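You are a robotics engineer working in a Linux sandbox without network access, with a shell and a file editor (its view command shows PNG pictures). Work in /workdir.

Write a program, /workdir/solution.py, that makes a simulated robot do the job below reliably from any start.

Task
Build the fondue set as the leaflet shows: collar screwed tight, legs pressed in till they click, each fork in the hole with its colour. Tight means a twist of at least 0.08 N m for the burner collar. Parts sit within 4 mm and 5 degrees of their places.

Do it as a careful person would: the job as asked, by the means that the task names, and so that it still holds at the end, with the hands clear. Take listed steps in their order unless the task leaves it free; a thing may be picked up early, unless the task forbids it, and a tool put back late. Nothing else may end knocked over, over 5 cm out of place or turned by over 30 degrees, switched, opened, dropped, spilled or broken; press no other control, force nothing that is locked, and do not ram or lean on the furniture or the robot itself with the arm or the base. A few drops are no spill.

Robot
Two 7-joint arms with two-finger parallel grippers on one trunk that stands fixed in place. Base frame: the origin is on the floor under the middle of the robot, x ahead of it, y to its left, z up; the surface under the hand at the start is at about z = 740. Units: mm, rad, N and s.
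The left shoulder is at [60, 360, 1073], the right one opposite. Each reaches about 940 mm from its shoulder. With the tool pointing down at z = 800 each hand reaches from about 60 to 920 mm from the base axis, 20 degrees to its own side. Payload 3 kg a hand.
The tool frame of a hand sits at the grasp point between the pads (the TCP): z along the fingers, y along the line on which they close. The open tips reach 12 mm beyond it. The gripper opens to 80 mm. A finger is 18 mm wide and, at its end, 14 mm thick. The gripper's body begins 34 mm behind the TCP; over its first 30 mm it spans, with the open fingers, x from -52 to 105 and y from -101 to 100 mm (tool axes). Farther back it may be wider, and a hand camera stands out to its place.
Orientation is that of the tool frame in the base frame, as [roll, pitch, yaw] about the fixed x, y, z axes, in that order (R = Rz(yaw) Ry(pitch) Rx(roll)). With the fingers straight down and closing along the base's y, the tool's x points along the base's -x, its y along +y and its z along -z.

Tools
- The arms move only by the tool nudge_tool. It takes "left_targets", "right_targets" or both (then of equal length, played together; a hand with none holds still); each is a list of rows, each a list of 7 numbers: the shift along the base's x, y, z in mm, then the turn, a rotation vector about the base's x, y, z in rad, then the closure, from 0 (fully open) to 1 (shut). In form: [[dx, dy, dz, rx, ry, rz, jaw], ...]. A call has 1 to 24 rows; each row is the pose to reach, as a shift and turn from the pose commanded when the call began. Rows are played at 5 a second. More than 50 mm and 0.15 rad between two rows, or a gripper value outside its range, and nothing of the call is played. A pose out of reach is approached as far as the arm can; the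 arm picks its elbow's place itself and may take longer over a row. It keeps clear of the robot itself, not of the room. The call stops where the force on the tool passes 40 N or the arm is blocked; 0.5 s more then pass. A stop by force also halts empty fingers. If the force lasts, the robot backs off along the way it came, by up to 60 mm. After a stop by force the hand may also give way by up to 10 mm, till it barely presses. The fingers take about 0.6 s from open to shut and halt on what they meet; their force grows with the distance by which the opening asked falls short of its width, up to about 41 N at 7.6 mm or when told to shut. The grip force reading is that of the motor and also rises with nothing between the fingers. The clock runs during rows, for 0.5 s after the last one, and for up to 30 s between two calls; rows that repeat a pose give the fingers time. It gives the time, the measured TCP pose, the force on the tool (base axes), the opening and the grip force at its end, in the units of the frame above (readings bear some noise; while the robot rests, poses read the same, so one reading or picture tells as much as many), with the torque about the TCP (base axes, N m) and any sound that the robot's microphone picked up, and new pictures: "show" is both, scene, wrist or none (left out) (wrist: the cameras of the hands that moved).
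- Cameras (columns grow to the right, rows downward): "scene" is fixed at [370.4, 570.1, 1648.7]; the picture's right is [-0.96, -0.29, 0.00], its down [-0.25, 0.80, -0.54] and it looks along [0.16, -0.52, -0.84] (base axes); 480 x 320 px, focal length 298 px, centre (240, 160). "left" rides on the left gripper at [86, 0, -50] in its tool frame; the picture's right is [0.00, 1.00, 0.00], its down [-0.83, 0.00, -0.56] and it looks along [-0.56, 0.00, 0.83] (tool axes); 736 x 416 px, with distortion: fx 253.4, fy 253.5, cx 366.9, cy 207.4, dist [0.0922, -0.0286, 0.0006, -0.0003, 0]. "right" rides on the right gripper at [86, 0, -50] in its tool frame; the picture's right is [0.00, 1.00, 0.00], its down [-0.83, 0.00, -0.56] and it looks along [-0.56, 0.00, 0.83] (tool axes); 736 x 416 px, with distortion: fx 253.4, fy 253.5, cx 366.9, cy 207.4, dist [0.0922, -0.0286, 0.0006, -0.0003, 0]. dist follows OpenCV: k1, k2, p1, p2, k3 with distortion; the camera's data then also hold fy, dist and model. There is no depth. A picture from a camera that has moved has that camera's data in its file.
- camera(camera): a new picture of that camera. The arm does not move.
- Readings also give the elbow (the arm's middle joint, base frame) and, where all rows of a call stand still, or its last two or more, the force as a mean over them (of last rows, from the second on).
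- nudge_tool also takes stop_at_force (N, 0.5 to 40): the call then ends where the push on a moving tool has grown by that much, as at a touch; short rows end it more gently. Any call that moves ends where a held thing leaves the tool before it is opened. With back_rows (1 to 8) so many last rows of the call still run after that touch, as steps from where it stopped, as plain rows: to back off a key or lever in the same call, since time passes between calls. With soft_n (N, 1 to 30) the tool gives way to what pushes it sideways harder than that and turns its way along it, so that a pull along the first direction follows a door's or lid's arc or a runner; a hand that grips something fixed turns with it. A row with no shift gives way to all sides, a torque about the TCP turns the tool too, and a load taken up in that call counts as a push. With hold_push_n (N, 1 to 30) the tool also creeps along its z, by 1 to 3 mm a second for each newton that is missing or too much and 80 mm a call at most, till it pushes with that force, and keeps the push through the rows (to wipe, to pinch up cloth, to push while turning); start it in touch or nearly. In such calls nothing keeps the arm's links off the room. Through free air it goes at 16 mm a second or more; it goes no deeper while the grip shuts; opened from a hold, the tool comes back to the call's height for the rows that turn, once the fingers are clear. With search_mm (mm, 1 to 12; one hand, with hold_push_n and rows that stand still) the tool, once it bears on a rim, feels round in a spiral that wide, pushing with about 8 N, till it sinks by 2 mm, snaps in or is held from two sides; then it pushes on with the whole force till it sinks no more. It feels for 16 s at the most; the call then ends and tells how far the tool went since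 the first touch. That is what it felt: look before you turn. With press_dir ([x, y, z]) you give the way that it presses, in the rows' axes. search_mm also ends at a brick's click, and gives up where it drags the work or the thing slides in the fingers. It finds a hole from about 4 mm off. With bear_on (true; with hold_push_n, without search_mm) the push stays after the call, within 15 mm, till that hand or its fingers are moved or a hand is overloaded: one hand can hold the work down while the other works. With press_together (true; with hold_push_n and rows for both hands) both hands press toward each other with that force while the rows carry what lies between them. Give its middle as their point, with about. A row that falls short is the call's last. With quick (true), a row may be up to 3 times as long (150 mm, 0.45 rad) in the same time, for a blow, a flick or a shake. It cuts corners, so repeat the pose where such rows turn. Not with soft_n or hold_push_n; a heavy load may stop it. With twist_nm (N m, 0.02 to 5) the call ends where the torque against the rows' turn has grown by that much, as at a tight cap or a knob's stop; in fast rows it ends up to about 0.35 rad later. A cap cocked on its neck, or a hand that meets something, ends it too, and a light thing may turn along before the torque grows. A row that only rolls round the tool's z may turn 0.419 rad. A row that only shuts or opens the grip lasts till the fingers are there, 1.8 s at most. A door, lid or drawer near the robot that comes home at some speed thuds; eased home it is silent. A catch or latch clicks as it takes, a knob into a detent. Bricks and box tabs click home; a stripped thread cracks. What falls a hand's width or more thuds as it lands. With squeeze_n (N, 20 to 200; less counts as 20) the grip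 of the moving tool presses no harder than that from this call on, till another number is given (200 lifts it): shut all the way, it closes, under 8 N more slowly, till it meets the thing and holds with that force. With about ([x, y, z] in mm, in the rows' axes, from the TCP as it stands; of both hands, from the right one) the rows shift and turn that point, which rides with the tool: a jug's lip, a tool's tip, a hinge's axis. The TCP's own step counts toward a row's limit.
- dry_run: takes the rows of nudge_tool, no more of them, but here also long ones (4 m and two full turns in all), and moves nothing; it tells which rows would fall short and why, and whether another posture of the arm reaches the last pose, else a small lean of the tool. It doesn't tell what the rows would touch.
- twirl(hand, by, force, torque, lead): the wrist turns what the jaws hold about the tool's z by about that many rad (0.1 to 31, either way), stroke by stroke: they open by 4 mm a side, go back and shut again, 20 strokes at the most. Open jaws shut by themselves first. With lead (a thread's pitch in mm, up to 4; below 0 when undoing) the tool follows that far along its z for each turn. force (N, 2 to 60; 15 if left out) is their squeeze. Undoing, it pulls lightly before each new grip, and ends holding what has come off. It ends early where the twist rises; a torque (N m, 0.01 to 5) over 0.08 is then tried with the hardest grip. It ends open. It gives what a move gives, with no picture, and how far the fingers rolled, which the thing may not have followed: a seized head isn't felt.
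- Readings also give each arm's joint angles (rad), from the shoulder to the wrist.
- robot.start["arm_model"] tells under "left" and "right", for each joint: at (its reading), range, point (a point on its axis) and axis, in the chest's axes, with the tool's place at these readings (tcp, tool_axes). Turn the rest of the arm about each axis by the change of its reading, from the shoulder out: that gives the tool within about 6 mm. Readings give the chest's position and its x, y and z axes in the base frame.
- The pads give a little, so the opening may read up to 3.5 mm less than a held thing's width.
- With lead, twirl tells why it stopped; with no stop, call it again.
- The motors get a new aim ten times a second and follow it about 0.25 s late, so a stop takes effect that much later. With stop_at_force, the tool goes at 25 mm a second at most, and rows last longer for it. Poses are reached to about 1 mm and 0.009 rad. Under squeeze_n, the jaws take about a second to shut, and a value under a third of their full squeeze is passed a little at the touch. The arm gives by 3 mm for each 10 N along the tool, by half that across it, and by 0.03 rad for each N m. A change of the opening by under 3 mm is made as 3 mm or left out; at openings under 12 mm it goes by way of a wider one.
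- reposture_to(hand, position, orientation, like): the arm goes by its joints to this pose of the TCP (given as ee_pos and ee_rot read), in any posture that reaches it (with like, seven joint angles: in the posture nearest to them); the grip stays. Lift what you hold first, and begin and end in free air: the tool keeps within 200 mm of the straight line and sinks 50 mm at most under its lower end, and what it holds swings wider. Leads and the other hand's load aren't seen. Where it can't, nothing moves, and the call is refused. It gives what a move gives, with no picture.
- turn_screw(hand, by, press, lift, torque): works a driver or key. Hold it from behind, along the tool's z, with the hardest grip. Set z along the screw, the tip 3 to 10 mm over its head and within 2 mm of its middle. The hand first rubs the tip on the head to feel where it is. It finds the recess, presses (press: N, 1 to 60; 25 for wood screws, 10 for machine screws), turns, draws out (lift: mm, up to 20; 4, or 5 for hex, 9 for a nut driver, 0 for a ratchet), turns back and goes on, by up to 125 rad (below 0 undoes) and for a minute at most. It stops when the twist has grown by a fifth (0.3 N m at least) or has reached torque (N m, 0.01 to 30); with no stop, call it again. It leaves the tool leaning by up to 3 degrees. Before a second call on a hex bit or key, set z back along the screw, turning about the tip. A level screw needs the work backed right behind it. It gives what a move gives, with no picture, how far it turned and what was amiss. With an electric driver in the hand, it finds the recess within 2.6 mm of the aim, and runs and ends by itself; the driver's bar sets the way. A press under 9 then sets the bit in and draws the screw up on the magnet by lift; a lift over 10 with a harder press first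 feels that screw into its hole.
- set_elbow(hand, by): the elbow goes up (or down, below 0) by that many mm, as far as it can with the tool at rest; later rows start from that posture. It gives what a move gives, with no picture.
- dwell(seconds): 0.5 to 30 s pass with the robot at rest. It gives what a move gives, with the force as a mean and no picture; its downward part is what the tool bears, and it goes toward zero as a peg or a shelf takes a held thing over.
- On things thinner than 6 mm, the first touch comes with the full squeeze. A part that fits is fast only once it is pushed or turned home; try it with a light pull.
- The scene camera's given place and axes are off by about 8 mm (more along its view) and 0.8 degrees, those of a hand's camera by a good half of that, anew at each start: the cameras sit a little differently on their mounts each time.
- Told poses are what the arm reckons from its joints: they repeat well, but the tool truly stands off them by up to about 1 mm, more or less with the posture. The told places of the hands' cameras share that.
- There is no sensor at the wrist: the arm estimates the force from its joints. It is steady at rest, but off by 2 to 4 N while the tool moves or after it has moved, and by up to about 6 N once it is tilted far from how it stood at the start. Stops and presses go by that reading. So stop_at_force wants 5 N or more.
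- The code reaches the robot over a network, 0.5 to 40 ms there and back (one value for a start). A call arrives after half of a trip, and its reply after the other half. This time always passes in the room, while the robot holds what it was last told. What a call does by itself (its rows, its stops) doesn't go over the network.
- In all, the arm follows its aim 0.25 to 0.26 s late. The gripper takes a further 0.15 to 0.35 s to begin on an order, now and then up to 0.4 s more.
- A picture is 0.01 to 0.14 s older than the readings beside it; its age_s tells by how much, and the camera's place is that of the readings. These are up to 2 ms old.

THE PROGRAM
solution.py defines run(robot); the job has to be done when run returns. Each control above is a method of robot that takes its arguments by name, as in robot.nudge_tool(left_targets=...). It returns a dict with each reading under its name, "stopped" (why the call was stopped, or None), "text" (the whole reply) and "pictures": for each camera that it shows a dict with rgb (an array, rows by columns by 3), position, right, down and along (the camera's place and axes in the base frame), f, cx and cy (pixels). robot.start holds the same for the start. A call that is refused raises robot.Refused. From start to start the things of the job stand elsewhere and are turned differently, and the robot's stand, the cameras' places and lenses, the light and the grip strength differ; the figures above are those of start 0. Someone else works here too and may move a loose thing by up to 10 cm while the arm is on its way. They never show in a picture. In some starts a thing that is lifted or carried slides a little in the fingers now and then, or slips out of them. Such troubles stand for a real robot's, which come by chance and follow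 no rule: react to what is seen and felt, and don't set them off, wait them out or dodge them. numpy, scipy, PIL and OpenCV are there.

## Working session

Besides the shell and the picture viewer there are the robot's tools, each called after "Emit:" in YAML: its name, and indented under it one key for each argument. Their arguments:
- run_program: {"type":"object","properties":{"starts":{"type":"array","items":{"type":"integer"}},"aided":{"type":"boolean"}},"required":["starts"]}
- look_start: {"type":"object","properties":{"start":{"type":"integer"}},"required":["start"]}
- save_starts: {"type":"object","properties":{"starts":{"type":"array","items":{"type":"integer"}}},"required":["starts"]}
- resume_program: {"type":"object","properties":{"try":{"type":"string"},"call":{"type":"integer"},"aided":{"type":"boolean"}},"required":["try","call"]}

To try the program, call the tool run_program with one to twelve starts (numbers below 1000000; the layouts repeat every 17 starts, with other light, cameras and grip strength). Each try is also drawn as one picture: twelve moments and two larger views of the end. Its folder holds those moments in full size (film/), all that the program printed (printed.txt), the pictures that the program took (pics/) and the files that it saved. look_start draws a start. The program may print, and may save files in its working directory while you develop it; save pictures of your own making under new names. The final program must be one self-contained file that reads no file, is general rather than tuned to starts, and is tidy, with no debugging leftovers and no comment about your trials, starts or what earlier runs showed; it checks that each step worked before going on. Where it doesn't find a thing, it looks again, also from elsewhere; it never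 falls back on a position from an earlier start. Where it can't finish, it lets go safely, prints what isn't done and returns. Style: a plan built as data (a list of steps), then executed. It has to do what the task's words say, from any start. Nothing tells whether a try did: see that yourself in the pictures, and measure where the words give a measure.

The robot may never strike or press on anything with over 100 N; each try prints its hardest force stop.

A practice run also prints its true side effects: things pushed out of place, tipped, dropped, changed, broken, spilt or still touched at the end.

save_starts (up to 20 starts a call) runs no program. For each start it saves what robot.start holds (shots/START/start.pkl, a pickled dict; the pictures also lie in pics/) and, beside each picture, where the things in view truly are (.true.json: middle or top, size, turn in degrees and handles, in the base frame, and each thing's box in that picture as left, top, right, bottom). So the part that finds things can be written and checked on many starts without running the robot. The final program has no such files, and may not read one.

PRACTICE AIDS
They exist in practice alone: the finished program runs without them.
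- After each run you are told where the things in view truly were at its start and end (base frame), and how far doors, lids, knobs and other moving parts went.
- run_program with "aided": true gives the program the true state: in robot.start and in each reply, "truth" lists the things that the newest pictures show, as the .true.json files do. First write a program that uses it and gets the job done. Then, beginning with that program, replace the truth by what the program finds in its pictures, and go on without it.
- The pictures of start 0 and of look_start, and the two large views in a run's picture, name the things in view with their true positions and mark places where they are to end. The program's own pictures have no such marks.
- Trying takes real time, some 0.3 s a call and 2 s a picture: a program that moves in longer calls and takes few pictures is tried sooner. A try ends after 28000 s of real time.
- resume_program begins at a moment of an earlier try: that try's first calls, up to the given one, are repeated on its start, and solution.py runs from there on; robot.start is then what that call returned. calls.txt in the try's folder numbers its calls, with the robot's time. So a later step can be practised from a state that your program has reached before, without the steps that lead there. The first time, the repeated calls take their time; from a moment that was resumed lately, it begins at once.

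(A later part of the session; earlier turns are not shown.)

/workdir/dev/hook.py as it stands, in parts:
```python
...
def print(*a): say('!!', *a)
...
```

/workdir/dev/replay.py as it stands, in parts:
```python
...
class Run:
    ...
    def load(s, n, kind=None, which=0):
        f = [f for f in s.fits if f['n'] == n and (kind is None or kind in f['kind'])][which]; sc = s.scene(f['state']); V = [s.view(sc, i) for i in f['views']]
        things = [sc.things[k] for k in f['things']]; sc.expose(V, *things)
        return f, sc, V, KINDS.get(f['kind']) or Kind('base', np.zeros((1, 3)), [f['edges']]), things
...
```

```bash
cd /workdir && cat dev/x_creep.py; echo ------; cat dev/x_fork.py | head -60; echo -----; python3 dev/creep.py 034 | cut -c1-260; grep -n -i "fork" src/10_parts.py src/50_grips.py src/60_skills.py src/55_fallen.py
```

```text
VARS = [(0, 135, 5.5, .02), (0, 180, 4, .015), (0, 195, 4.5, .02), (0, 0, 4, .015), (0, 160, 5, .02), (-15, 180, 4.5, .02)]
CUR = {}
_init = Stance.__init__
def _sinit(s, room, kind, pose, choice, tried=()):
    _init(s, room, kind, pose, choice, tried)
    if kind in FORKS.values() and lean(pose) < 0.2:
        az = np.degrees(np.arctan2(s.tools[..., 1, 2], s.tools[..., 0, 2]) - heading(room.scene.board.pose))
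        s.costs[np.abs(az - CUR['v'][0]) > 7.6] += 6
Stance.__init__ = _sinit
def lean_over(scene, arm):
    _, d, s, a = CUR['v']
    aside = rotate(scene.board.pose @ turn(Z, np.radians(d)), X)
    cornered = shift(*s * aside) @ arm.pose
    arm.move(raised(cornered, 2), 3)
    arm.feel(raised(cornered, -5), 6, 2)
    arm.move(swung(arm.pose, a * np.cross(Z, aside), spot(arm.held.pose)), 3)
    LOG.setdefault('creep', []).append((arm.held.kind.name, CUR['v'], LOG['n'], LOG['t'], spot(arm.grip)[2]))
def dev_run(robot):
    sc = Scene(robot); survey(sc)
    build_in(sc, FORK_RAIL)
    k = int(abs(robot.start['left_ee_pos'][0] + robot.start['right_ee_pos'][1]) * 10) % 6
    for i, f in enumerate(FORK_SET):
        CUR['v'] = VARS[(i + k) % 6]
        build_in(sc, [f])
    p = apply(sc.board.pose, [(0, 145, 120)])[0]
    arm = nearest_arm(sc, p); look_at(sc, arm, p, (), (300, 360))
    for _ in range(20):
        robot.dwell(seconds=30); robot.camera(camera=arm.name)
------
def dev_run(robot):
    import glob
    L = pickle.load(open('/workdir/runs/027_start43/log.pkl', 'rb'))
    robot.start = L['start']; LOG['n'] = 506
    sc = Scene(robot); _restore(sc, [f for f in L['fits'] if f['n'] <= 506][-1]['state']); sc.arms[0].readings.update(robot.dwell(seconds=0.5))
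    arm = sc.arms[0]; th = arm.held; th.pose = arm.pose @ inverse(arm.grip); grip = arm.grip; arm.held = None
    base = arm.pose; hole = np.array([609.0, 155.0, 765.5]); foot = spot(th.pose)
    def truth():
        t = [t for t in robot.camera(camera='left')['truth'] if 'purple' in t['name']][0]
        return np.array(t['centre'][:2]) - hole[:2], t['tilt'], t['yaw']
    say('base', truth(), 'foot', foot - hole, 'y', base[:3, 1], 'z', base[:3, 2])
    y = unit(base[:3, 1] * (1, 1, 0)); y = y * np.sign(y[1]); x = np.cross(y, Z)
    rng = np.random.default_rng(1)
    base0 = base
    for psi, name, d, s, a, e in [(psi, n, d, s, a, np.r_[e, 0]) for psi in (-16, 14, 0) for e in rng.uniform(-1.7, 1.7, (4, 2)) for n, d, s, a in (('C45', unit(X + Y), 5.5, .02), ('C135', unit(Y - X), 5.5, .02), ('C225', unit(-Y - X), 5.5, .02), ('y', rotate(turn(Z, np.radians(psi)), y), 4, .02))]:
        base = swung(base0, np.radians(psi) * Z, foot); name += f'_{psi}'
        if not arm.is_at(raised(base, 2), 3, .05): arm.move(raised(base, 2), 10)
        arm.move(shift(*(e + s * d + 2 * Z)) @ base, 3)
        arm.feel(shift(*(e + s * d - 5 * Z)) @ base, 6, 2)
        arm.move(swung(arm.pose, a * np.cross(Z, d), foot + e + s * d), 3)
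        held = e[:2]
        arm.set_opening(50); arm.stay(8)
        off, tilt, yaw = free = truth()
        say('RES', name, d[:2], s, a, 'held', held, 'free', free)
        top = np.r_[2.4 * unit(off) + (off - 2.4 * unit(off)) * 2.5, 0]
        arm.move(swung(shift(*top) @ base, np.radians(tilt) * np.cross(Z, unit(top)), spot(base) + top), 5)
        arm.set_opening(0)
        arm.move(raised(arm.pose, 2), 3); arm.move(raised(base, 2), 3)
-----
034_start68
   pur 148:1/114(729,116) 150:1/114(728,115) 151:1/114(728,116) 154:1/114(732,116) 155:2/114(733,116) 156:4/114(736,115) 221:4/114(735,114) 322:5/114(735,114) 376:7/114(736,109) 380:7/114(736,110) 382:7/114(736,109)
   whi 216:0/114(704,115) 218:0/114(703,114) 219:0/114(703,115) 222:1/114(700,116) 223:2/114(698,117) 224:3/114(697,117) 380:3/114(697,118) 381:4/114(697,121) 477:4/114(696,121)
   blu 318:0/99(677,115) 319:0/99(676,114) 323:1/99(673,114) 324:3/99(671,114) 380:3/99(671,116) 381:6/99(670,122) 436:6/100(670,122)
   gre 376:0/111(650,115) 377:0/111(650,114) 379:1/111(650,114) 381:1/111(647,117) 382:2/112(646,118) 436:3/112(646,118) 439:3/112(645,118) 473:3/112(646,118) 476:3/112(646,119) 477:3/112(645,119)
   yel 432:1/111(625,113) 437:0/112(622,114) 438:2/112(620,113) 474:3/113(620,109)
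   red 474:0/114(599,114) 478:1/114(596,112) 479:2/114(594,112) 480:3/114(593,112)
034_start69
   pur 171:1/113(625,154) 172:0/113(625,154) 173:1/113(625,154) 174:1/114(625,154) 176:1/114(628,155) 177:2/114(630,154) 241:3/114(630,151) 242:5/113(630,147) 243:5/113(629,147) 244:5/113(630,147) 324:7/112(632,147) 336:7/112(633,162) 337:7/112(632,162)
   whi 241:1/114(599,155) 246:1/114(597,156) 247:2/114(595,157) 248:2/114(594,157) 323:2/113(594,157) 324:7/112(591,147) 336:7/112(607,162) 337:7/112(606,162)
   blu 322:1/98(573,154) 334:0/98(572,154) 335:0/98(572,155) 337:5/158(579,161)
   gre 444:1/112(547,155) 445:0/112(546,155) 449:1/113(544,158) 450:3/112(543,159) 494:3/112(542,159) 540:3/112(542,160)
   yel 492:0/108(521,155) 494:0/109(521,155) 497:1/110(518,155) 498:2/110(517,155) 499:2/110(516,155)
   red 539:1/109(495,156) 540:1/109(495,155) 541:1/110(495,155) 544:1/112(492,154) 545:3/112(490,153)
034_start70
   pur 169:0/113(726,152) 170:1/113(726,153) 175:1/113(724,153) 176:2/113(723,153) 177:2/113(722,153) 269:3/113(721,152) 314:6/112(720,146) 316:6/112(720,145) 360:7/112(719,145) 364:7/112(719,146)
   whi 266:0/113(700,153) 267:0/112(700,153) 268:0/112(700,154) 269:1/112(700,153) 270:0/112(700,153) 273:1/112(698,152) 274:2/112(696,151) 275:2/112(695,151) 318:3/112(695,151) 319:2/112(695,151) 320:2/112(696,151) 322:2/112(696,150) 323:2/112(696,152) 360:3/
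   blu 315:0/109(674,152) 316:0/109(673,152) 318:1/110(674,152) 320:1/110(677,152) 321:2/110(678,152) 322:4/110(679,147) 323:4/110(680,147) 360:4/110(679,147) 364:4/111(680,148)
   gre 359:0/108(649,153) 360:1/109(648,154) 364:1/111(645,155) 365:3/111(643,156) 435:3/111(643,157) 494:4/111(643,157) 495:4/111(642,157)
   yel 440:0/98(623,154) 441:0/98(622,154) 445:1/98(620,154) 446:2/98(618,154) 447:3/98(617,154) 495:3/98(617,155)
   red 490:1/109(596,155) 492:1/110(596,155) 495:1/111(594,157) 496:3/111(592,158) 497:3/111(592,159)
034_start71
   pur 167:0/113(727,-55) 172:1/113(725,-52) 173:2/113(724,-51) 174:3/113(723,-51) 323:3/113(723,-50) 431:4/113(722,-50)
   whi 246:0/113(701,-55) 251:1/113(699,-55) 252:2/113(697,-55) 326:2/113(696,-55) 382:2/113(697,-55) 431:3/113(696,-55)
   blu 322:0/113(675,-55) 327:1/113(672,-57) 328:3/113(670,-57) 372:3/113(670,-56) 381:3/113(671,-54) 383:2/113(673,-54) 384:6/113(669,-48) 385:6/113(668,-49) 432:6/113(668,-48) 482:7/113(668,-48) 485:7/113(668,-47)
   gre 377:1/105(649,-56) 378:1/106(649,-56) 379:1/106(649,-55) 382:2/109(653,-56) 383:2/109(654,-56) 384:3/109(655,-55) 385:5/109(655,-61) 482:5/110(655,-61)
   yel 427:0/109(624,-55) 432:1/110(620,-54) 433:3/111(618,-53) 478:6/112(618,-63) 482:6/112(618,-62) 484:6/112(617,-62)
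   red 483:1/93(598,-55) 484:1/94(598,-54) 485:1/94(598,-55) 487:1/96(595,-55) 488:3/96(592,-55) 489:3/97(592,-55)
034_start72
   pur 156:0/113(722,35) 162:1/113(719,37) 163:2/113(717,38) 291:2/113(716,38) 293:3/113(716,39) 335:3/112(716,39) 411:3/112(716,40) 415:2/112(719,40)
   whi 211:1/92(696,35) 212:1/93(695,36) 213:1/93(695,35) 214:1/93(695,36) 216:1/95(692,36) 217:3/95(690,36) 293:3/95(690,38) 294:5/95(690,42) 331:5/95(690,43) 373:6/95(690,43) 376:6/95(689,43) 415:5/95(691,43)
   blu 287:0/113(668,35) 288:0/113(669,36) 289:0/113(668,36) 292:1/113(666,38) 293:3/113(665,40) 294:3/113(664,41) 328:4/113(664,41) 415:3/113(668,42)
   gre 328:0/109(643,37) 329:1/109(643,37) 333:1/111(640,37) 334:2/111(639,37) 374:2/111(638,37) 415:5/112(652,36)
   yel 370:0/107(618,36) 371:0/108(618,36) 375:1/110(614,35) 376:2/110(613,35) 411:2/110(612,35) 415:2/110(618,32)
   red 411:0/108(592,37) 412:0/108(591,38) 413:0/108(591,37) 416:1/109(595,37) 417:1/109(596,38)
034_start73
   pur 173:0/111(720,153) 175:0/111(720,152) 179:1/111(724,153) 180:2/111(724,153) 181:5/111(728,152) 247:5/111(727,150) 322:5/111(727,149) 323:7/111(727,145)
   whi 242:0/110(695,154) 243:0/110(694,154) 246:0/111(694,154) 248:1/111(692,155) 249:2/111(690,156) 250:2/111(689,156) 369:3/111(689,156) 373:3/111(689,157)
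   blu 321:1/97(668,154) 326:1/97(665,154) 327:2/97(664,154) 328:3/97(663,154)
   gre 369:1/105(642,155) 370:1/105(641,155) 371:1/105(642,155) 374:1/106(639,158) 375:3/107(637,159) 416:3/107(637,160)
   yel 414:0/107(616,156) 418:1/108(613,156) 419:2/108(612,156) 420:2/108(611,156)
   red 456:0/110(590,156) 458:0/110(590,157) 460:1/110(587,156) 461:2/110(585,155)
src/10_parts.py:151:    "fork rail", box_skin((-100, -22, 0), (100, 22, 45)),
src/10_parts.py:159:def fork(colour):
src/10_parts.py:162:        colour + " fork", lathe_skin((3.5, 0), (3.5, 25), (1.5, 30), (1.5, 120), (6.5, 122), (6.5, 215), (0, 215)),
src/10_parts.py:168:FORKS = {colour: fork(colour) for colour in RAIL_HOLES}
src/10_parts.py:170:RODS = (LEG, *FORKS.values())
src/10_parts.py:202:FORK_IN_RACK = shift(141, 0, 20) @ LYING
src/10_parts.py:203:FORK_RACK = Kind("fork rack", np.concatenate([box_skin((-42, -105, 0), (88, 105, 6))]
src/50_grips.py:31:    """Grips on a leg or a fork that lies on a top, with the fingertips just clear of that."""
src/50_grips.py:52:    **dict.fromkeys(FORKS.values(), slant_grips((203, 188, 170, 152, 137), (74,), 12.3, 7) + lying_grips((200, 175, 150), (-0.28,), 0.8, (0,))
src/50_grips.py:67:    **dict.fromkeys(FORKS.values(), lying_grips((130, 145, 160, 175, 190, 206), np.linspace(-1, 1, 9), 0, tips=(1.7, 4.2))),
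src/50_grips.py:109:        if kind in FORKS.values() and lean(pose) < 0.2:     # a fork stands steadiest if the hand is in line with the rail
src/60_skills.py:37:    thing, tool, alone, is_fork = arm.held, arm.pose, len(views) == 1, arm.held.kind in FORKS.values()
src/60_skills.py:38:    if is_fork:
src/60_skills.py:47:    if len(views) > is_fork:
src/60_skills.py:148:        arm.set_opening(arm.opening + (24 if thing.kind in FORKS.values() else 12))
```

```bash
cd /workdir && grep -v '    fit' runs/035_start98/log.txt | awk -F'[][]' '$2>=755 && $2<=945' | cut -c1-170; python3 - <<'E'
import pickle
L=pickle.load(open('/workdir/runs/035_start98/log.pkl','rb'))
for name in ('fork rail','green dipping fork'):
    last=None;out=[]
    for n,t in L['truth'][name]:
        k=(t['tilt'],t['yaw'],*t['centre'])
        if k!=last and 600<n<945: out.append(f"{n}:{k}")
        last=k
    print(name,*out[-45:])
print(L['truth']['fork rail'][-1])
E
```

```text
[761]    l {'stop_at_force': 7} [666.6  60.7 967.7] F [-0.7  3.4 -1.3] op 10.8 | stopped in row 9 
[764]   inserted at [0.21 0.49 0.96] F [-1.7  5.  -1. ]
[766]    l {'stop_at_force': 6} [661.8  64.2 967.8] F [-0.8  4.  -2.3] op 10.8 | stopped in row 4 
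[778] === 17 green fork t=1670 real=2854
[778]   pick left [544. 200. 761.] cost 1.3 grip [  4.   0. 204.] z [-0.96  0.   -0.28] q [ 0.93  0.05 -0.6   2.75 -0.75  0.13  1.15]
[792]   picked: op 10.8 F [-1.7  4.  -0.6] M [-0.25  0.11  0.13]
[794]   insert
[810]    l {'stop_at_force': 7} [645.6  58.5 991.4] F [-3.9  3.5 -3.1] op 10.8 | stopped in row 13 
[813]    l {'stop_at_force': 7} [ 646.9   58.5 1015.2] F [-1.2  3.9 -3.2] op 10.8 | stopped in row 5 
[816]    l {'stop_at_force': 7} [ 646.4   59.3 1015.4] F [-0.9  4.5 -3.4] op 10.8 | stopped in row 5 
[819]    l {'stop_at_force': 7} [644.6  58.5 991.4] F [-2.5  4.1 -2.1] op 10.8 | stopped in row 13 
[822]    l {'stop_at_force': 7} [645.4  57.9 991.5] F [-0.8  2.8 -0.4] op 10.8 | stopped in row 13 
[826]    l {'stop_at_force': 7} [646.2  56.9 991.5] F [-2.5  4.1 -1.2] op 10.8 | stopped in row 2 
[834]    l {'stop_at_force': 7} [646.4  58.7 991.6] F [-3.5  3.2  0.6] op 10.8 | stopped in row 13 
[837]    l {'stop_at_force': 7} [646.6  58.2 991.7] F [-1.6  2.7 -1. ] op 10.8 | stopped in row 13 
[840]    l {'stop_at_force': 7} [646.1  59.5 991.4] F [-1.8  5.2 -0.8] op 10.8 | stopped in row 13 
[844]    l {'stop_at_force': 7} [645.5  58.6 991.4] F [ 0.2  5.3 -2.3] op 10.8 | stopped in row 2 
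[848]    l {'stop_at_force': 7} [644.7  57.7 991.1] F [-0.7  2.6 -2.5] op 10.8 | stopped in row 2 
[852]    l {'stop_at_force': 7} [645.9  57.6 991.5] F [-1.9  3.3 -0.8] op 10.8 | stopped in row 2 
[856]    l {'stop_at_force': 7} [648.1  58.2 991.5] F [-3.1  4.2 -2.8] op 10.8 | stopped in row 2 
[859]    l {'stop_at_force': 7} [646.8  59.4 991.7] F [-1.9  5.3 -2. ] op 10.8 | stopped in row 13 
[862]    l {'stop_at_force': 7} [645.3  60.3 991.2] F [-0.4  3.5 -1.7] op 10.8 | stopped in row 13 
[865]    l {'stop_at_force': 7} [ 643.5   59.3 1015.5] F [-2.   4.1 -1.9] op 10.8 | stopped in row 5 
[869]    l {'stop_at_force': 7} [643.9  58.5 990.4] F [-1.4  3.9 -2. ] op 10.8 | stopped in row 2 
[872]    l {'stop_at_force': 7} [644.7  57.1 991. ] F [-1.9  3.3 -1.8] op 10.8 | stopped in row 13 
[875]    l {'stop_at_force': 7} [ 646.    56.8 1015.6] F [-2.7  4.5 -1.2] op 10.8 | stopped in row 5 
[878]    l {'stop_at_force': 7} [ 647.1   56.9 1015.5] F [-2.5  3.5 -1.7] op 10.8 | stopped in row 5 
[895]    l {'stop_at_force': 7} [645.5  58.  991.1] F [-3.5  3.6 -0.9] op 10.8 | stopped in row 2 
[899]    l {'stop_at_force': 7} [646.5  58.1 991.3] F [-1.2  3.4 -1.3] op 10.8 | stopped in row 2 
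[902]    l {'stop_at_force': 7} [ 645.5   59.  1015.6] F [-1.7  2.6 -1.8] op 10.8 | stopped in row 5 
[906]    l {'stop_at_force': 7} [644.4  59.  990.9] F [-0.5  5.  -3. ] op 10.8 | stopped in row 3 
[909]    l {'stop_at_force': 7} [645.   58.1 991.1] F [-2.4  3.5 -2. ] op 10.8 | stopped in row 13 
[913]    l {'stop_at_force': 7} [645.6  57.4 991.2] F [-2.4  3.7 -2.4] op 10.8 | stopped in row 2 
[916]    l {'stop_at_force': 7} [647.   58.3 991.5] F [-1.4  5.2 -1.1] op 10.8 | stopped in row 13 
[919]    l {'stop_at_force': 7} [ 647.2   59.8 1015.7] F [-3.1  3.2 -1.9] op 10.8 | stopped in row 5 
[923]    l {'stop_at_force': 7} [646.1  60.1 991.2] F [-1.4  4.4 -0.3] op 10.8 | stopped in row 2 
[927]    l {'stop_at_force': 7} [644.2  59.8 991.1] F [-2.1  4.1 -1.1] op 10.8 | stopped in row 3 
[930]    l {'stop_at_force': 7} [644.3  57.7 991. ] F [-0.5  3.6  0. ] op 10.8 | stopped in row 13 
[933]    l {'stop_at_force': 7} [644.4  57.3 990.9] F [0.  3.7 0.2] op 10.8 | stopped in row 13 
[937]    l {'stop_at_force': 7} [645.9  56.7 991.1] F [-1.3  3.5 -1.8] op 10.8 | stopped in row 2 
[940]    l {'stop_at_force': 7} [646.9  56.9 991.4] F [-2.8  3.2 -1. ] op 10.8 | stopped in row 13 
[941] !! Mishap with the green fork: it does not go in.
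[944]    r {} [ 786.8  -17.6 1117.5] F [-1.8  1.5 -1.4] op 79.8 | right hand out of reach, approached as far as the arm can: row 3 (row 3: the arm is stretched; short by 
[945]    r {'stop_at_force': 8.0} [ 785.1  -18.2 1128.9] F [-0.3 -1.5 -0.6] op 79.8 | right hand out of reach, approached as far as the arm can: row 4 (row 4: the arm is 
[945]   insert
fork rail 624:(0, -87.0, 663.0, 59.0, 788.0) 810:(0, -87.0, 663.0, 60.0, 788.0) 851:(0, -87.0, 663.0, 59.0, 788.0) 922:(0, -87.0, 663.0, 59.0, 789.0) 923:(0, -87.0, 663.0, 59.0, 788.0) 927:(0, -87.0, 663.0, 59.0, 789.0) 928:(0, -87.0, 663.0, 59.0, 788.0)
green dipping fork 900:(0, 115.0, 651.0, 59.0, 923.0) 901:(1, 115.0, 648.0, 60.0, 923.0) 902:(1, 115.0, 648.0, 59.0, 918.0) 903:(1, 115.0, 648.0, 59.0, 922.0) 904:(0, 115.0, 648.0, 59.0, 923.0) 905:(0, 115.0, 650.0, 59.0, 894.0) 906:(0, 115.0, 649.0, 59.0, 894.0) 907:(0, 116.0, 648.0, 58.0, 922.0) 908:(0, 115.0, 650.0, 59.0, 923.0) 909:(0, 115.0, 650.0, 58.0, 894.0) 910:(1, 115.0, 651.0, 58.0, 922.0) 911:(0, 116.0, 651.0, 58.0, 922.0) 912:(0, 116.0, 651.0, 58.0, 894.0) 913:(1, 115.0, 649.0, 57.0, 894.0) 914:(0, 115.0, 650.0, 57.0, 922.0) 915:(0, 115.0, 652.0, 58.0, 923.0) 916:(0, 115.0, 651.0, 58.0, 894.0) 917:(0, 115.0, 651.0, 58.0, 923.0) 918:(1, 115.0, 651.0, 61.0, 922.0) 919:(1, 115.0, 651.0, 60.0, 918.0) 920:(1, 115.0, 651.0, 61.0, 922.0) 921:(0, 115.0, 649.0, 59.0, 923.0) 922:(0, 115.0, 650.0, 60.0, 894.0) 923:(1, 115.0, 650.0, 60.0, 894.0) 924:(0, 115.0, 649.0, 60.0, 922.0) 925:(0, 115.0, 648.0, 59.0, 923.0) 926:(0, 116.0, 649.0, 60.0, 894.0) 927:(0, 115.0, 649.0, 60.0, 894.0) 928:(0, 115.0, 648.0, 60.0, 923.0) 929:(0, 115.0, 649.0, 58.0, 923.0) 930:(0, 115.0, 650.0, 58.0, 894.0) 931:(0, 115.0, 649.0, 58.0, 923.0) 932:(0, 115.0, 650.0, 57.0, 922.0) 933:(0, 116.0,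 650.0, 57.0, 894.0) 934:(0, 116.0, 649.0, 57.0, 923.0) 935:(0, 115.0, 650.0, 57.0, 923.0) 936:(0, 115.0, 651.0, 57.0, 894.0) 937:(0, 115.0, 650.0, 57.0, 894.0) 938:(0, 115.0, 649.0, 58.0, 922.0) 939:(0, 115.0, 651.0, 56.0, 922.0) 940:(0, 115.0, 651.0, 57.0, 894.0) 941:(0, 115.0, 651.0, 56.0, 922.0) 942:(0, 116.0, 651.0, 57.0, 1023.0) 943:(0, 116.0, 651.0, 56.0, 1023.0) 944:(0, 116.0, 651.0, 57.0, 1022.0)
(1300, {'name': 'fork rail', 'centre': [663.0, 60.0, 788.0], 'size': [44.0, 200.0, 45.0], 'yaw': -87.0, 'tilt': 0, 'foot_top_z': [766.0, 811.0]})
```

```bash
cd /workdir && cat src/30_arm.py src/60_skills.py
```

```text
# ---------------------------------------------------------------------------------------------- arms

FULL_OPENING, SHUT = 80.0, 1.2
TRUNK_FRONT = 200.0
GIVE = 0.5          # of the arm under a push, in mm for each N
FINGER = np.concatenate([box_skin((-9, 0, -6), (9, 14, 12), 3.6), box_skin((-10, 2, -34), (10, 14, -10), 5)])
FINGER[:, 1] *= 1 + (12 - FINGER[:, 2]) / 58
PALM = np.concatenate([
    box_skin((-21, -101, -107), (21, 101, -34), 7), box_skin((-22, -95, -140), (22, 95, -107), 12),
    box_skin((-52, -16, -80), (-21, 16, -36), 6), box_skin((73, -15, -78), (107, 15, -48), 6),
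    np.concatenate([box_skin((x, -5, -112 + x / 2), (x + 10, 5, -96 + x / 2)) for x in range(21, 72, 10)])])
# Balls that stand for the arm: a joint, how far back from it along the link, how far aside along its axis, the radius.
LINK_BALLS = np.array([
    (6, 50, 0, 47), (6, 100, 0, 48), (6, 145, 0, 48),
    (5, 0, 0, 56), (5, 0, 45, 56), (5, 0, 82, 53), (5, 60, 70, 52), (5, 120, 60, 52), (5, 180, 35, 58), (5, 240, 5, 60), (5, 300, 0, 60),
    (3, 0, -55, 60), (3, 0, 0, 60), (3, 0, 55, 60), (2, 20, 0, 62), (2, 110, 0, 62), (2, 200, 0, 62)])
LINK_RADII = LINK_BALLS[:, 3].astype(float)
BALL = unit(box_skin((-1, -1, -1), (1, 1, 1), 0.25))


def hand_skin(opening):
    finger = FINGER + (0, opening / 2, 0)
    return np.r_[finger, finger * (1, -1, 1), PALM]


class Arm:
    """One arm: its readings, its kinematics and the calls that move it."""

    def __init__(self, robot, name, readings):
        self.robot, self.name, self.readings = robot, name, readings
        model = robot.start["arm_model"][name]
        chest = shift(*robot.start["chest position"])
        chest[:3, :3] = np.transpose(robot.start["chest axes"])
        self.points, self.axes = apply(chest, model["point"]), unit(rotate(chest, model["axis"]))
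        self.zero, (self.low, self.high) = np.array(model["at"], float), np.transpose(model["range"])
        self.tool_at_zero = chest @ shift(*model["tcp"])
        self.tool_at_zero[:3, :3] = Rotation.from_matrix(chest[:3, :3] @ np.transpose(model["tool_axes"])).as_matrix()
        self.outward = np.sign(self.axes[6] @ self.tool_at_zero[:3, 2])      # the way in which the roll axes point
        self.shoulder = self.points[0]
        self.side = np.sign(self.shoulder[1])
        picture = robot.start["pictures"][name]
        camera = shift(*picture["position"])
        camera[:3, :3] = Rotation.from_matrix(np.transpose([picture[key] for key in ("right", "down", "along")])).as_matrix()
        self.mount = inverse(self.pose) @ camera
        self.jaw = 0.0
        self.held = self.grip = None        # the thing in the hand, and the tool's pose in that thing's frame
        self.span, self.sounds = 0.0, ""    # the opening with which it was gripped, and what has been heard since

    def reading(self, key):
        return np.array(self.readings[f"{self.name}_{key}"], float)

    @property
    def pose(self):
        pose = shift(*self.reading("ee_pos"))
        pose[:3, :3] = Rotation.from_euler("xyz", self.reading("ee_rot")).as_matrix()
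        return pose

    @property
    def joints(self):
        return self.reading("joint angles")

    @property
    def opening(self):
        return float(self.reading("opening"))

    def chain(self, joints):
        """For a stack of postures: a point on each joint's axis, the axes, and the tool's pose."""
        motion, points, axes = np.eye(4), [], []
        for point, axis, angles in zip(self.points, self.axes, (joints - self.zero).T):
            motion = motion @ shift(*point) @ turn(axis, angles) @ shift(*-point)
            points.append(apply(motion, [point])[:, 0])
            axes.append(rotate(motion, [axis])[:, 0])
        return np.stack(points, 1), np.stack(axes, 1), motion @ self.tool_at_zero

    def links(self, joints):
        """Centres of the balls (LINK_RADII) that stand for the arm behind the gripper."""
        points, axes, _ = self.chain(joints)
        joint, back, aside, _ = LINK_BALLS.T
        return points[:, joint] - self.outward * back[:, None] * axes[:, joint - joint % 2] + aside[:, None] * axes[:, joint]

    def skin(self):
        balls = self.links(self.joints[None])[0, :, None] + LINK_RADII[:, None, None] * BALL
        return np.r_[apply(self.pose, hand_skin(self.opening)), balls.reshape(-1, 3)]

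    def track(self, poses, joints, rounds=10):
        """Postures near the given ones for a stack of tool poses, and their leeway to the joints' limits (< 0: out of reach)."""
        low, high = np.maximum(self.low, [-9, -9, -9, 0.5, -9, -9, -9]), self.high
        for k in range(rounds):
            points, axes, tool = self.chain(joints)
            miss = np.c_[(spot(poses) - spot(tool)) / 300, turn_between(tool, poses)][..., None]
            jacobian = np.concatenate([np.cross(axes, spot(tool)[:, None] - points) / 300, axes], -1).swapaxes(1, 2)
            ease = 0.5 * (np.exp((low - joints) / 0.3) - np.exp((joints - high) / 0.3)) - joints * (0, 0, 0.25, 0, 0.02, 0, 0)
            ease = (np.clip(ease, -0.3, 0.3) * (k < rounds - 4))[..., None]
            gram = jacobian @ jacobian.swapaxes(1, 2) + 1e-3 * np.eye(6)
            step = (ease + jacobian.swapaxes(1, 2) @ np.linalg.solve(gram, miss - jacobian @ ease))[..., 0]
            joints = np.clip(joints + step / np.maximum(1, length(step) / 0.6)[:, None], low - 0.3, high + 0.3)
        return joints, np.where(length(miss[..., 0]) < 0.01, np.minimum(joints - low, high - joints).min(1), -1)

    def solve(self, poses):
        """The easiest posture for each of a stack of tool poses, and its leeway."""
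        away = spot(poses) - 150 * poses[:, :3, 2] - self.shoulder
        best, leeway = np.zeros((len(poses), 7)), np.full(len(poses), -2.0)
        for roll in (0.0, 1.5, -1.5):
            todo = np.flatnonzero((leeway < 0.3) & (length(away) < 825) & ((roll == 0) | (poses[:, 2, 2] > -0.9)))
            if not len(todo):
                continue
            joints = np.tile([0.0, 0.2, 0.0, 1.9, roll, 0.9, (self.low[6] + self.high[6]) / 2], (len(todo), 1))
            joints[:, 0] = np.arctan2(away[todo, 1], away[todo, 0]) * self.outward
            joints[:, 6] += heading(inverse(self.chain(joints)[2]) @ poses[todo]) * self.outward
            joints, found = self.track(poses[todo], joints, 20)
            better = found > leeway[todo] + 0.1
            best[todo[better]], leeway[todo[better]] = joints[better], found[better]
        return best, leeway

    def finds_held_at(self, pose):
        self.held.pose, self.grip = pose, inverse(pose) @ self.pose

    def rows(self, poses, jaw=None):
        start = self.pose
        closure = np.full(len(poses), self.jaw if jaw is None else jaw)
        return np.c_[spot(poses) - spot(start), turn_between(start, poses), closure].tolist()

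    def call(self, control, **arguments):
        try:
            reply = getattr(self.robot, control)(**arguments)
        except self.robot.Refused as refusal:
            raise Refusal(f"the {self.name} arm declined: {refusal}") from refusal
        self.readings.update(reply)
        self.sounds += str(reply.get("heard", ""))
        if self.held:
            self.held.pose = self.pose @ inverse(self.grip)
            if "left the tool" in reply["text"]:
                self.stay(5)        # the fingers may catch it again
            if self.jaw == 1 and self.opening < max(self.span - 4, SHUT):
                self.held.lost, self.held = True, None
                raise Trouble("it slipped out of the fingers")
        if "leant on" in reply["text"]:
            raise Trouble(f"the {self.name} arm touched something")
        return reply

    def play(self, poses, **options):
        """Moves through the poses, one row each unless that is too long; returns the reply of the last call made."""
        poses = np.concatenate([glide(start, end, 46, eased=False) for start, end in zip([self.pose, *poses], poses)])
        for some in np.array_split(poses, -(-len(poses) // 21)):
            reply = self.call("nudge_tool", **{f"{self.name}_targets": self.rows(some)}, **options)
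            if reply["stopped"] or length(spot(self.pose) - spot(some[-1])) > 15:
                break
        return reply

    def is_at(self, pose, mm, rad):
        return length(spot(self.pose) - spot(pose)) < mm and length(turn_between(self.pose, pose)) < rad

    def reaches(self, poses, mm, rad):
        """Moves through free air; tells whether the hand has come that close to the last pose."""
        stopped = self.play(poses)["stopped"]
        if stopped:
            raise Trouble(f"the {self.name} arm was stopped: {stopped}")
        return self.is_at(poses[-1], mm, rad)

    def move(self, goal, pace=25.0):
        """Moves along a straight line and makes sure that the hand has arrived."""
        if not any(self.reaches(np.r_[glide(self.pose, goal, pace), [goal]], mm, rad) for mm, rad in ((2.5, 0.025), (6, 0.05))):
            raise Trouble(f"the {self.name} arm fell short")

    def feel(self, goal, force=8.0, pace=4.0):
        """Moves slowly toward the goal; tells whether something was met."""
        return bool(self.play(glide(self.pose, goal, pace, eased=False), stop_at_force=force)["stopped"])

    def stay(self, rows, **options):
        return self.call("nudge_tool", **{f"{self.name}_targets": [[0, 0, 0, 0, 0, 0, self.jaw]] * rows}, **options)

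    def ease_off(self):
        """Takes back a downward push."""
        for _ in range(3):
            push = self.reading("ft_force")[2]
            if push > 4:
                self.play(raised(self.pose, GIVE * push * np.array([0.5, 1, 1])))

    def set_opening(self, opening, **options):
        self.jaw = float(np.clip(1 - opening / FULL_OPENING, 0, 1))
        return self.stay(3, **options)

    def take_posture(self, joints):
        """Moves the elbow while the tool stays about where it is; the arm may decline."""
        with suppress(Refusal):
            self.call("reposture_to", hand=self.name, position=self.reading("ee_pos").tolist(),
                      orientation=self.reading("ee_rot").tolist(), like=joints.tolist())


def paced(distance, angle, pace, eased=True):
    """Shares of a way, one for each row, such that no row is longer than pace."""
    count = int(np.ceil(max(distance / pace, angle / (0.003 * max(pace, 20)), 1e-3))) + 2 * eased
    middles = np.arange(count) + 0.5
    steps = np.minimum(1, np.minimum(middles, count - middles) / 2) if eased else np.ones(count)
    return np.cumsum(steps) / steps.sum()


def glide(start, goal, pace, eased=True):
    """Rows along the straight line between two poses."""
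    offset, rotation = spot(goal) - spot(start), turn_between(start, goal)
    shares = paced(length(offset), length(rotation), pace, eased)
    return shift(*(spot(start) + shares[:, None] * offset).T) @ turn(rotation, shares) @ shift(*-spot(start)) @ start


# -------------------------------------------------------------------------------------------- skills

def track(scene, thing, views, mm=4.0, least=PRESENT):
    """Refits a thing near where it was, if the views bear that out; returns the guess."""
    kind = TUMBLED[thing.kind] if thing.toppled else thing.kind
    guess = scene.fit(views, Guess(kind, thing.pose, (mm, mm, 0.7, 0.005, 0.005, mm / kind.radius)), thing)
    if not guess.refuted(least):
        thing.pose = guess.best
        scene.place_board(scene.board.pose)
    return guess


def refresh(scene, view, *known):
    """Refits the loose things near the camera, which may have been nudged."""
    for thing in scene.others(*known):
        if thing.seat is None and thing.kind.outlines and length(thing.centre - spot(view.camera)) < 260:
            track(scene, thing, [view], 1.5, SURE)


def slid_pose(arm, views, widest):
    """The likeliest pose of the held thing if it has slid down in the fingers, or swung by up to the widest angle."""
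    drop, swing = (grid.ravel() for grid in np.meshgrid(np.arange(-6, 36, 1.5), np.arange(-widest, widest, 0.02)))
    poses = arm.pose @ shift(*np.outer(unit(-arm.pose[2, :3] * (1, 0, 1)), drop)) @ turn(Y, swing) @ inverse(arm.grip)
    return poses[np.argmax(likeness(views, arm.held.kind, poses, close=True) * fairness(views, arm.held, poses))]


def fairness(views, thing, poses):
    """Makes poses count for less where less of the thing would show than where it is thought to be."""
    shown, usual = (sum(view.edge_support(thing.kind.edges, each)[1] for view in views) for each in (poses, thing.pose))
    return np.minimum(1, shown / (usual + 1e-6))


def gauge_grip(scene, arm, views):
    """Measures how the held thing lies in the fingers; returns the guess that fits. The first view is the hand's own."""
    thing, tool, alone, is_fork = arm.held, arm.pose, len(views) == 1, arm.held.kind in FORKS.values()
    if is_fork:
        views = views[1:]       # its own hand's camera sees it end on
        slack = (1.5, 0.7, 1.5, 0.03, 0.025, 0.03) if len(views) > 1 else (1.5, 0.4, 1.5, 0.004, 0.025, 0.004)
    else:
        slack = (2, 0.7, 2, 0.05, 0.04, 0.07) if arm.opening < 8 else (1.5, 0.5, 1.5, 0.012, 0.025, 0.012)
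    kept = Guess(thing.kind, thing.pose, np.multiply(slack, (0.3, 1, 0.3, 0.7, 0.3, 0.7) if alone and arm.opening > 8 else 1), frame=tool)
    if alone and thing.kind.awkward:
        return kept
    guess, merit = kept, (scene.fit(views, kept, thing).merit or 0) * fairness(views, thing, kept.best)
    if len(views) > is_fork:
        moved = scene.fit(views, Guess(thing.kind, slid_pose(arm, views, 0.4 if alone else 1.2), slack, frame=tool), thing)
        if (moved.merit or 0) * fairness(views, thing, moved.best) > max(merit + 0.1, PRESENT + 0.05):
            guess, merit = moved, moved.merit
    if merit > LIKELY:
        arm.finds_held_at(guess.best)
    else:
        kept.change[:] = 0
    return guess


def widest_opening(scene, thing, hold):
    """The opening of the fingers for the way down to a thing, as wide as its neighbours allow."""
    room, openings = Room(scene, hold.arm, scene.others(thing), False), np.linspace(hold.grip.opening, hold.grip.width + LEAST_SPARE, 5)
    tools = raised(hold.pose @ hold.grip.pose, np.array([3, 12, 35]))
    gaps = np.array([room.distances(apply(tools, hand_skin(opening)), 3.5).min() for opening in openings])
    return openings[np.argmax(gaps > gaps[-1] - 0.1)]


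def check_ends(view, leg):
    """Makes sure that a lying leg has its foot where it is thought to be: the peg there is the thicker one."""
    near, far = sorted((leg.pose, leg.pose @ shift(z=105) @ turn(X, np.pi)), key=lambda pose: length(spot(pose) - spot(view.camera)))
    _, pixels, normals, seen = view.trace(post(3.35, 2, 8, gap=0.7), near)
    excess = np.median(view.find_edges(pixels, 1.4 * normals, np.zeros(len(pixels)), 2.5)[0].reshape(2, -1), 1).mean()
    if seen.all() and leg.pose is not (near if excess > 0 else far):
        leg.pose = near if excess > 0 else far
        raise Trouble("it lies the other way round")


def take_hold(scene, thing, hold):
    """Comes down on a thing, looking at it all the way, and grips it."""
    arm, grip, opening = hold.arm, hold.grip, widest_opening(scene, thing, hold)
    if any(each.held for each in scene.arms):
        raise Trouble("a hand is not free")
    park(scene, scene.partner(arm))
    thing.pose = planned = hold.pose
    thing.tried.append((arm, grip))
    thing.places.append(planned)
    arm.set_opening(opening)
    travel(scene, arm, raised(planned @ grip.pose, STANDOFF), hold.posture)
    above, least, views = thing.cloud[:, 2].max() - spot(planned @ grip.pose)[2] + 24, PRESENT - 0.07 * thing.doubts, []
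    for height in (above, 0, 0):
        views = views[-1:] + [scene.look(arm)]
        seen = track(scene, thing, views[-1:], least=least)
        gone = (seen.merit or 0) < least if height else seen.refuted(min(least, ABSENT))
        if gone or length(thing.centre - apply(planned, [thing.kind.middle])[0]) > 10:
            thing.lost, thing.doubts = True, thing.doubts + 1
            raise Trouble("it is not where it was")
        track(scene, thing, views, 1.5)
        goal = raised(thing.pose @ grip.pose, height)
        if height:
            refresh(scene, views[-1], thing)
            arm.move(goal)
        elif length(spot(goal) - spot(arm.pose)) > 1.5:
            over = raised(goal, spot(arm.pose)[2] - spot(goal)[2])
            if length(spot(over) - spot(arm.pose)) > 1.5:
                arm.move(over, 5)
            if arm.feel(goal):
                thing.lost = True
                raise Trouble("the fingers met something")
    if thing.kind is LEG and lean(thing.pose) > 0.6:
        check_ends(views[-1], thing)
    arm.set_opening(0, squeeze_n=20 if thing.kind is CUP else 200)
    if not max(grip.width - 5, 1.5) < arm.opening < grip.width + 4:
        arm.set_opening(opening)
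        thing.lost = True
        raise Trouble("the fingers missed it")
    taken = inverse(thing.pose) @ arm.pose
    taken = taken @ shift(y=spot(inverse(taken) @ grip.pose)[1])
    arm.grip = swung(taken, np.cross(taken[:3, 1], unit(grip.pose[:3, 1] * (1, 1, 0))), spot(taken))
    arm.held, arm.span, arm.sounds = thing, arm.opening, ""


def pick(scene, thing, hold):
    take_hold(scene, thing, hold)
    hold.arm.move(raised(hold.arm.pose, 35), 12)
    view = scene.look(hold.arm)
    gauge_grip(scene, hold.arm, [view])
    refresh(scene, view, thing)


def hold_at(scene, arm, goal):
    """How the arm can put the held thing at a goal as it lies in the fingers, or None."""
    room = Room(scene, arm, scene.others(arm.held), mind_partner=False)
    return cheapest(Stance(room, arm.held.kind, goal, [Grip(arm.grip, arm.opening - 2, arm.opening, 0)]))


def bring_over(scene, arm, goal, height):
    """Carries the held thing to a height above its goal; returns the goal, turned as suits the arm."""
    hold = hold_at(scene, arm, goal)
    if not hold:
        raise Trouble("it cannot be put there as it lies in the fingers")
    arm.held.places.append(hold.pose)
    travel(scene, arm, raised(hold.pose @ arm.grip, height), hold.posture)
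    return hold.pose


def let_go(arm):
    """Opens the fingers a little and lifts them clear."""
    thing, arm.held = arm.held, None
    if arm.jaw == 1:
        arm.set_opening(arm.opening + (24 if thing.kind in FORKS.values() else 12))
    arm.move(raised(arm.pose, thing.cloud[:, 2].max() - spot(arm.pose)[2] + 60), 15)


def set_down(scene, arm, goal):
    """Puts the held thing on the table."""
    goal = bring_over(scene, arm, goal, 25)
    gauge_grip(scene, arm, [scene.look(arm)])
    arm.move(raised(goal @ arm.grip, 8))
    arm.feel(raised(goal @ arm.grip, -4), 6, 2)
    arm.held.pose, arm.held.tried = goal, []
    let_go(arm)


def put_aside(scene, arm):
    """Frees the hand: puts what it holds on the nearest clear part of the table that it can reach."""
    thing = arm.held
    goals = (goal for pitch in (None, np.pi / 2)[:1 + (thing.kind in TUMBLED)]
             for goal in some_of(free_spots(scene, thing, thing.centre, pitch), 100) if hold_at(scene, arm, goal))
    for _, goal in zip(range(3), goals):
        with suppress(Trouble):
            set_down(scene, arm, goal)
        if not arm.held:
            return


def abandon(scene, arm):
    """If the fingers pinch something, lowers it till it bears on what is under it, and opens them."""
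    if arm.jaw == 1 and arm.opening > SHUT:
        arm.feel(raised(arm.pose, scene.level + 15 - spot(arm.pose)[2]), 6)
        arm.held = None
        arm.set_opening(arm.opening + 12)


def lift_clear(scene, arm):
    """Raises a hand that is near something; by feel, if no way up is sure to be free."""
    if Room(scene, arm, scene.others(arm.held)).gaps(arm.pose[None], arm.joints[None], moving_skin(arm), 20)[0] < 20:
        for goal in raised(arm.pose, np.array([100, 60, 30])):
            with suppress(Trouble):
                return travel(scene, arm, goal, arm.track(goal[None], arm.joints[None])[0][0])
        arm.feel(raised(arm.pose, 60))


def regain(scene, keep_hold):
    """After a mishap: lifts the hands, frees them unless they are to keep hold, and finds what has been lost."""
    for thing in scene.lost():
        let_sink(scene, thing)
    for arm in scene.arms:
        if not arm.held:
            abandon(scene, arm)         # the fingers may have caught the end of what slipped
        lift_clear(scene, arm)
    for arm in scene.arms:
        if arm.held and not keep_hold:
            put_aside(scene, arm)
    for thing in scene.lost():
        find_again(scene, thing)


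def persist(scene, action, thing, *arguments, attempts=10):
    """Does something to a thing, with fresh attempts after mishaps."""
    for attempt in range(attempts):
        try:
            if attempt or scene.lost() or any(arm.held for arm in scene.arms):
                regain(scene, keep_hold=attempt % 2 == 1)
            return action(scene, thing, *arguments)
        except Trouble as trouble:
            print(f"Mishap with the {thing.kind.name}: {trouble}.")
            if attempt == attempts - 1 or isinstance(trouble, Missing):
                raise
```

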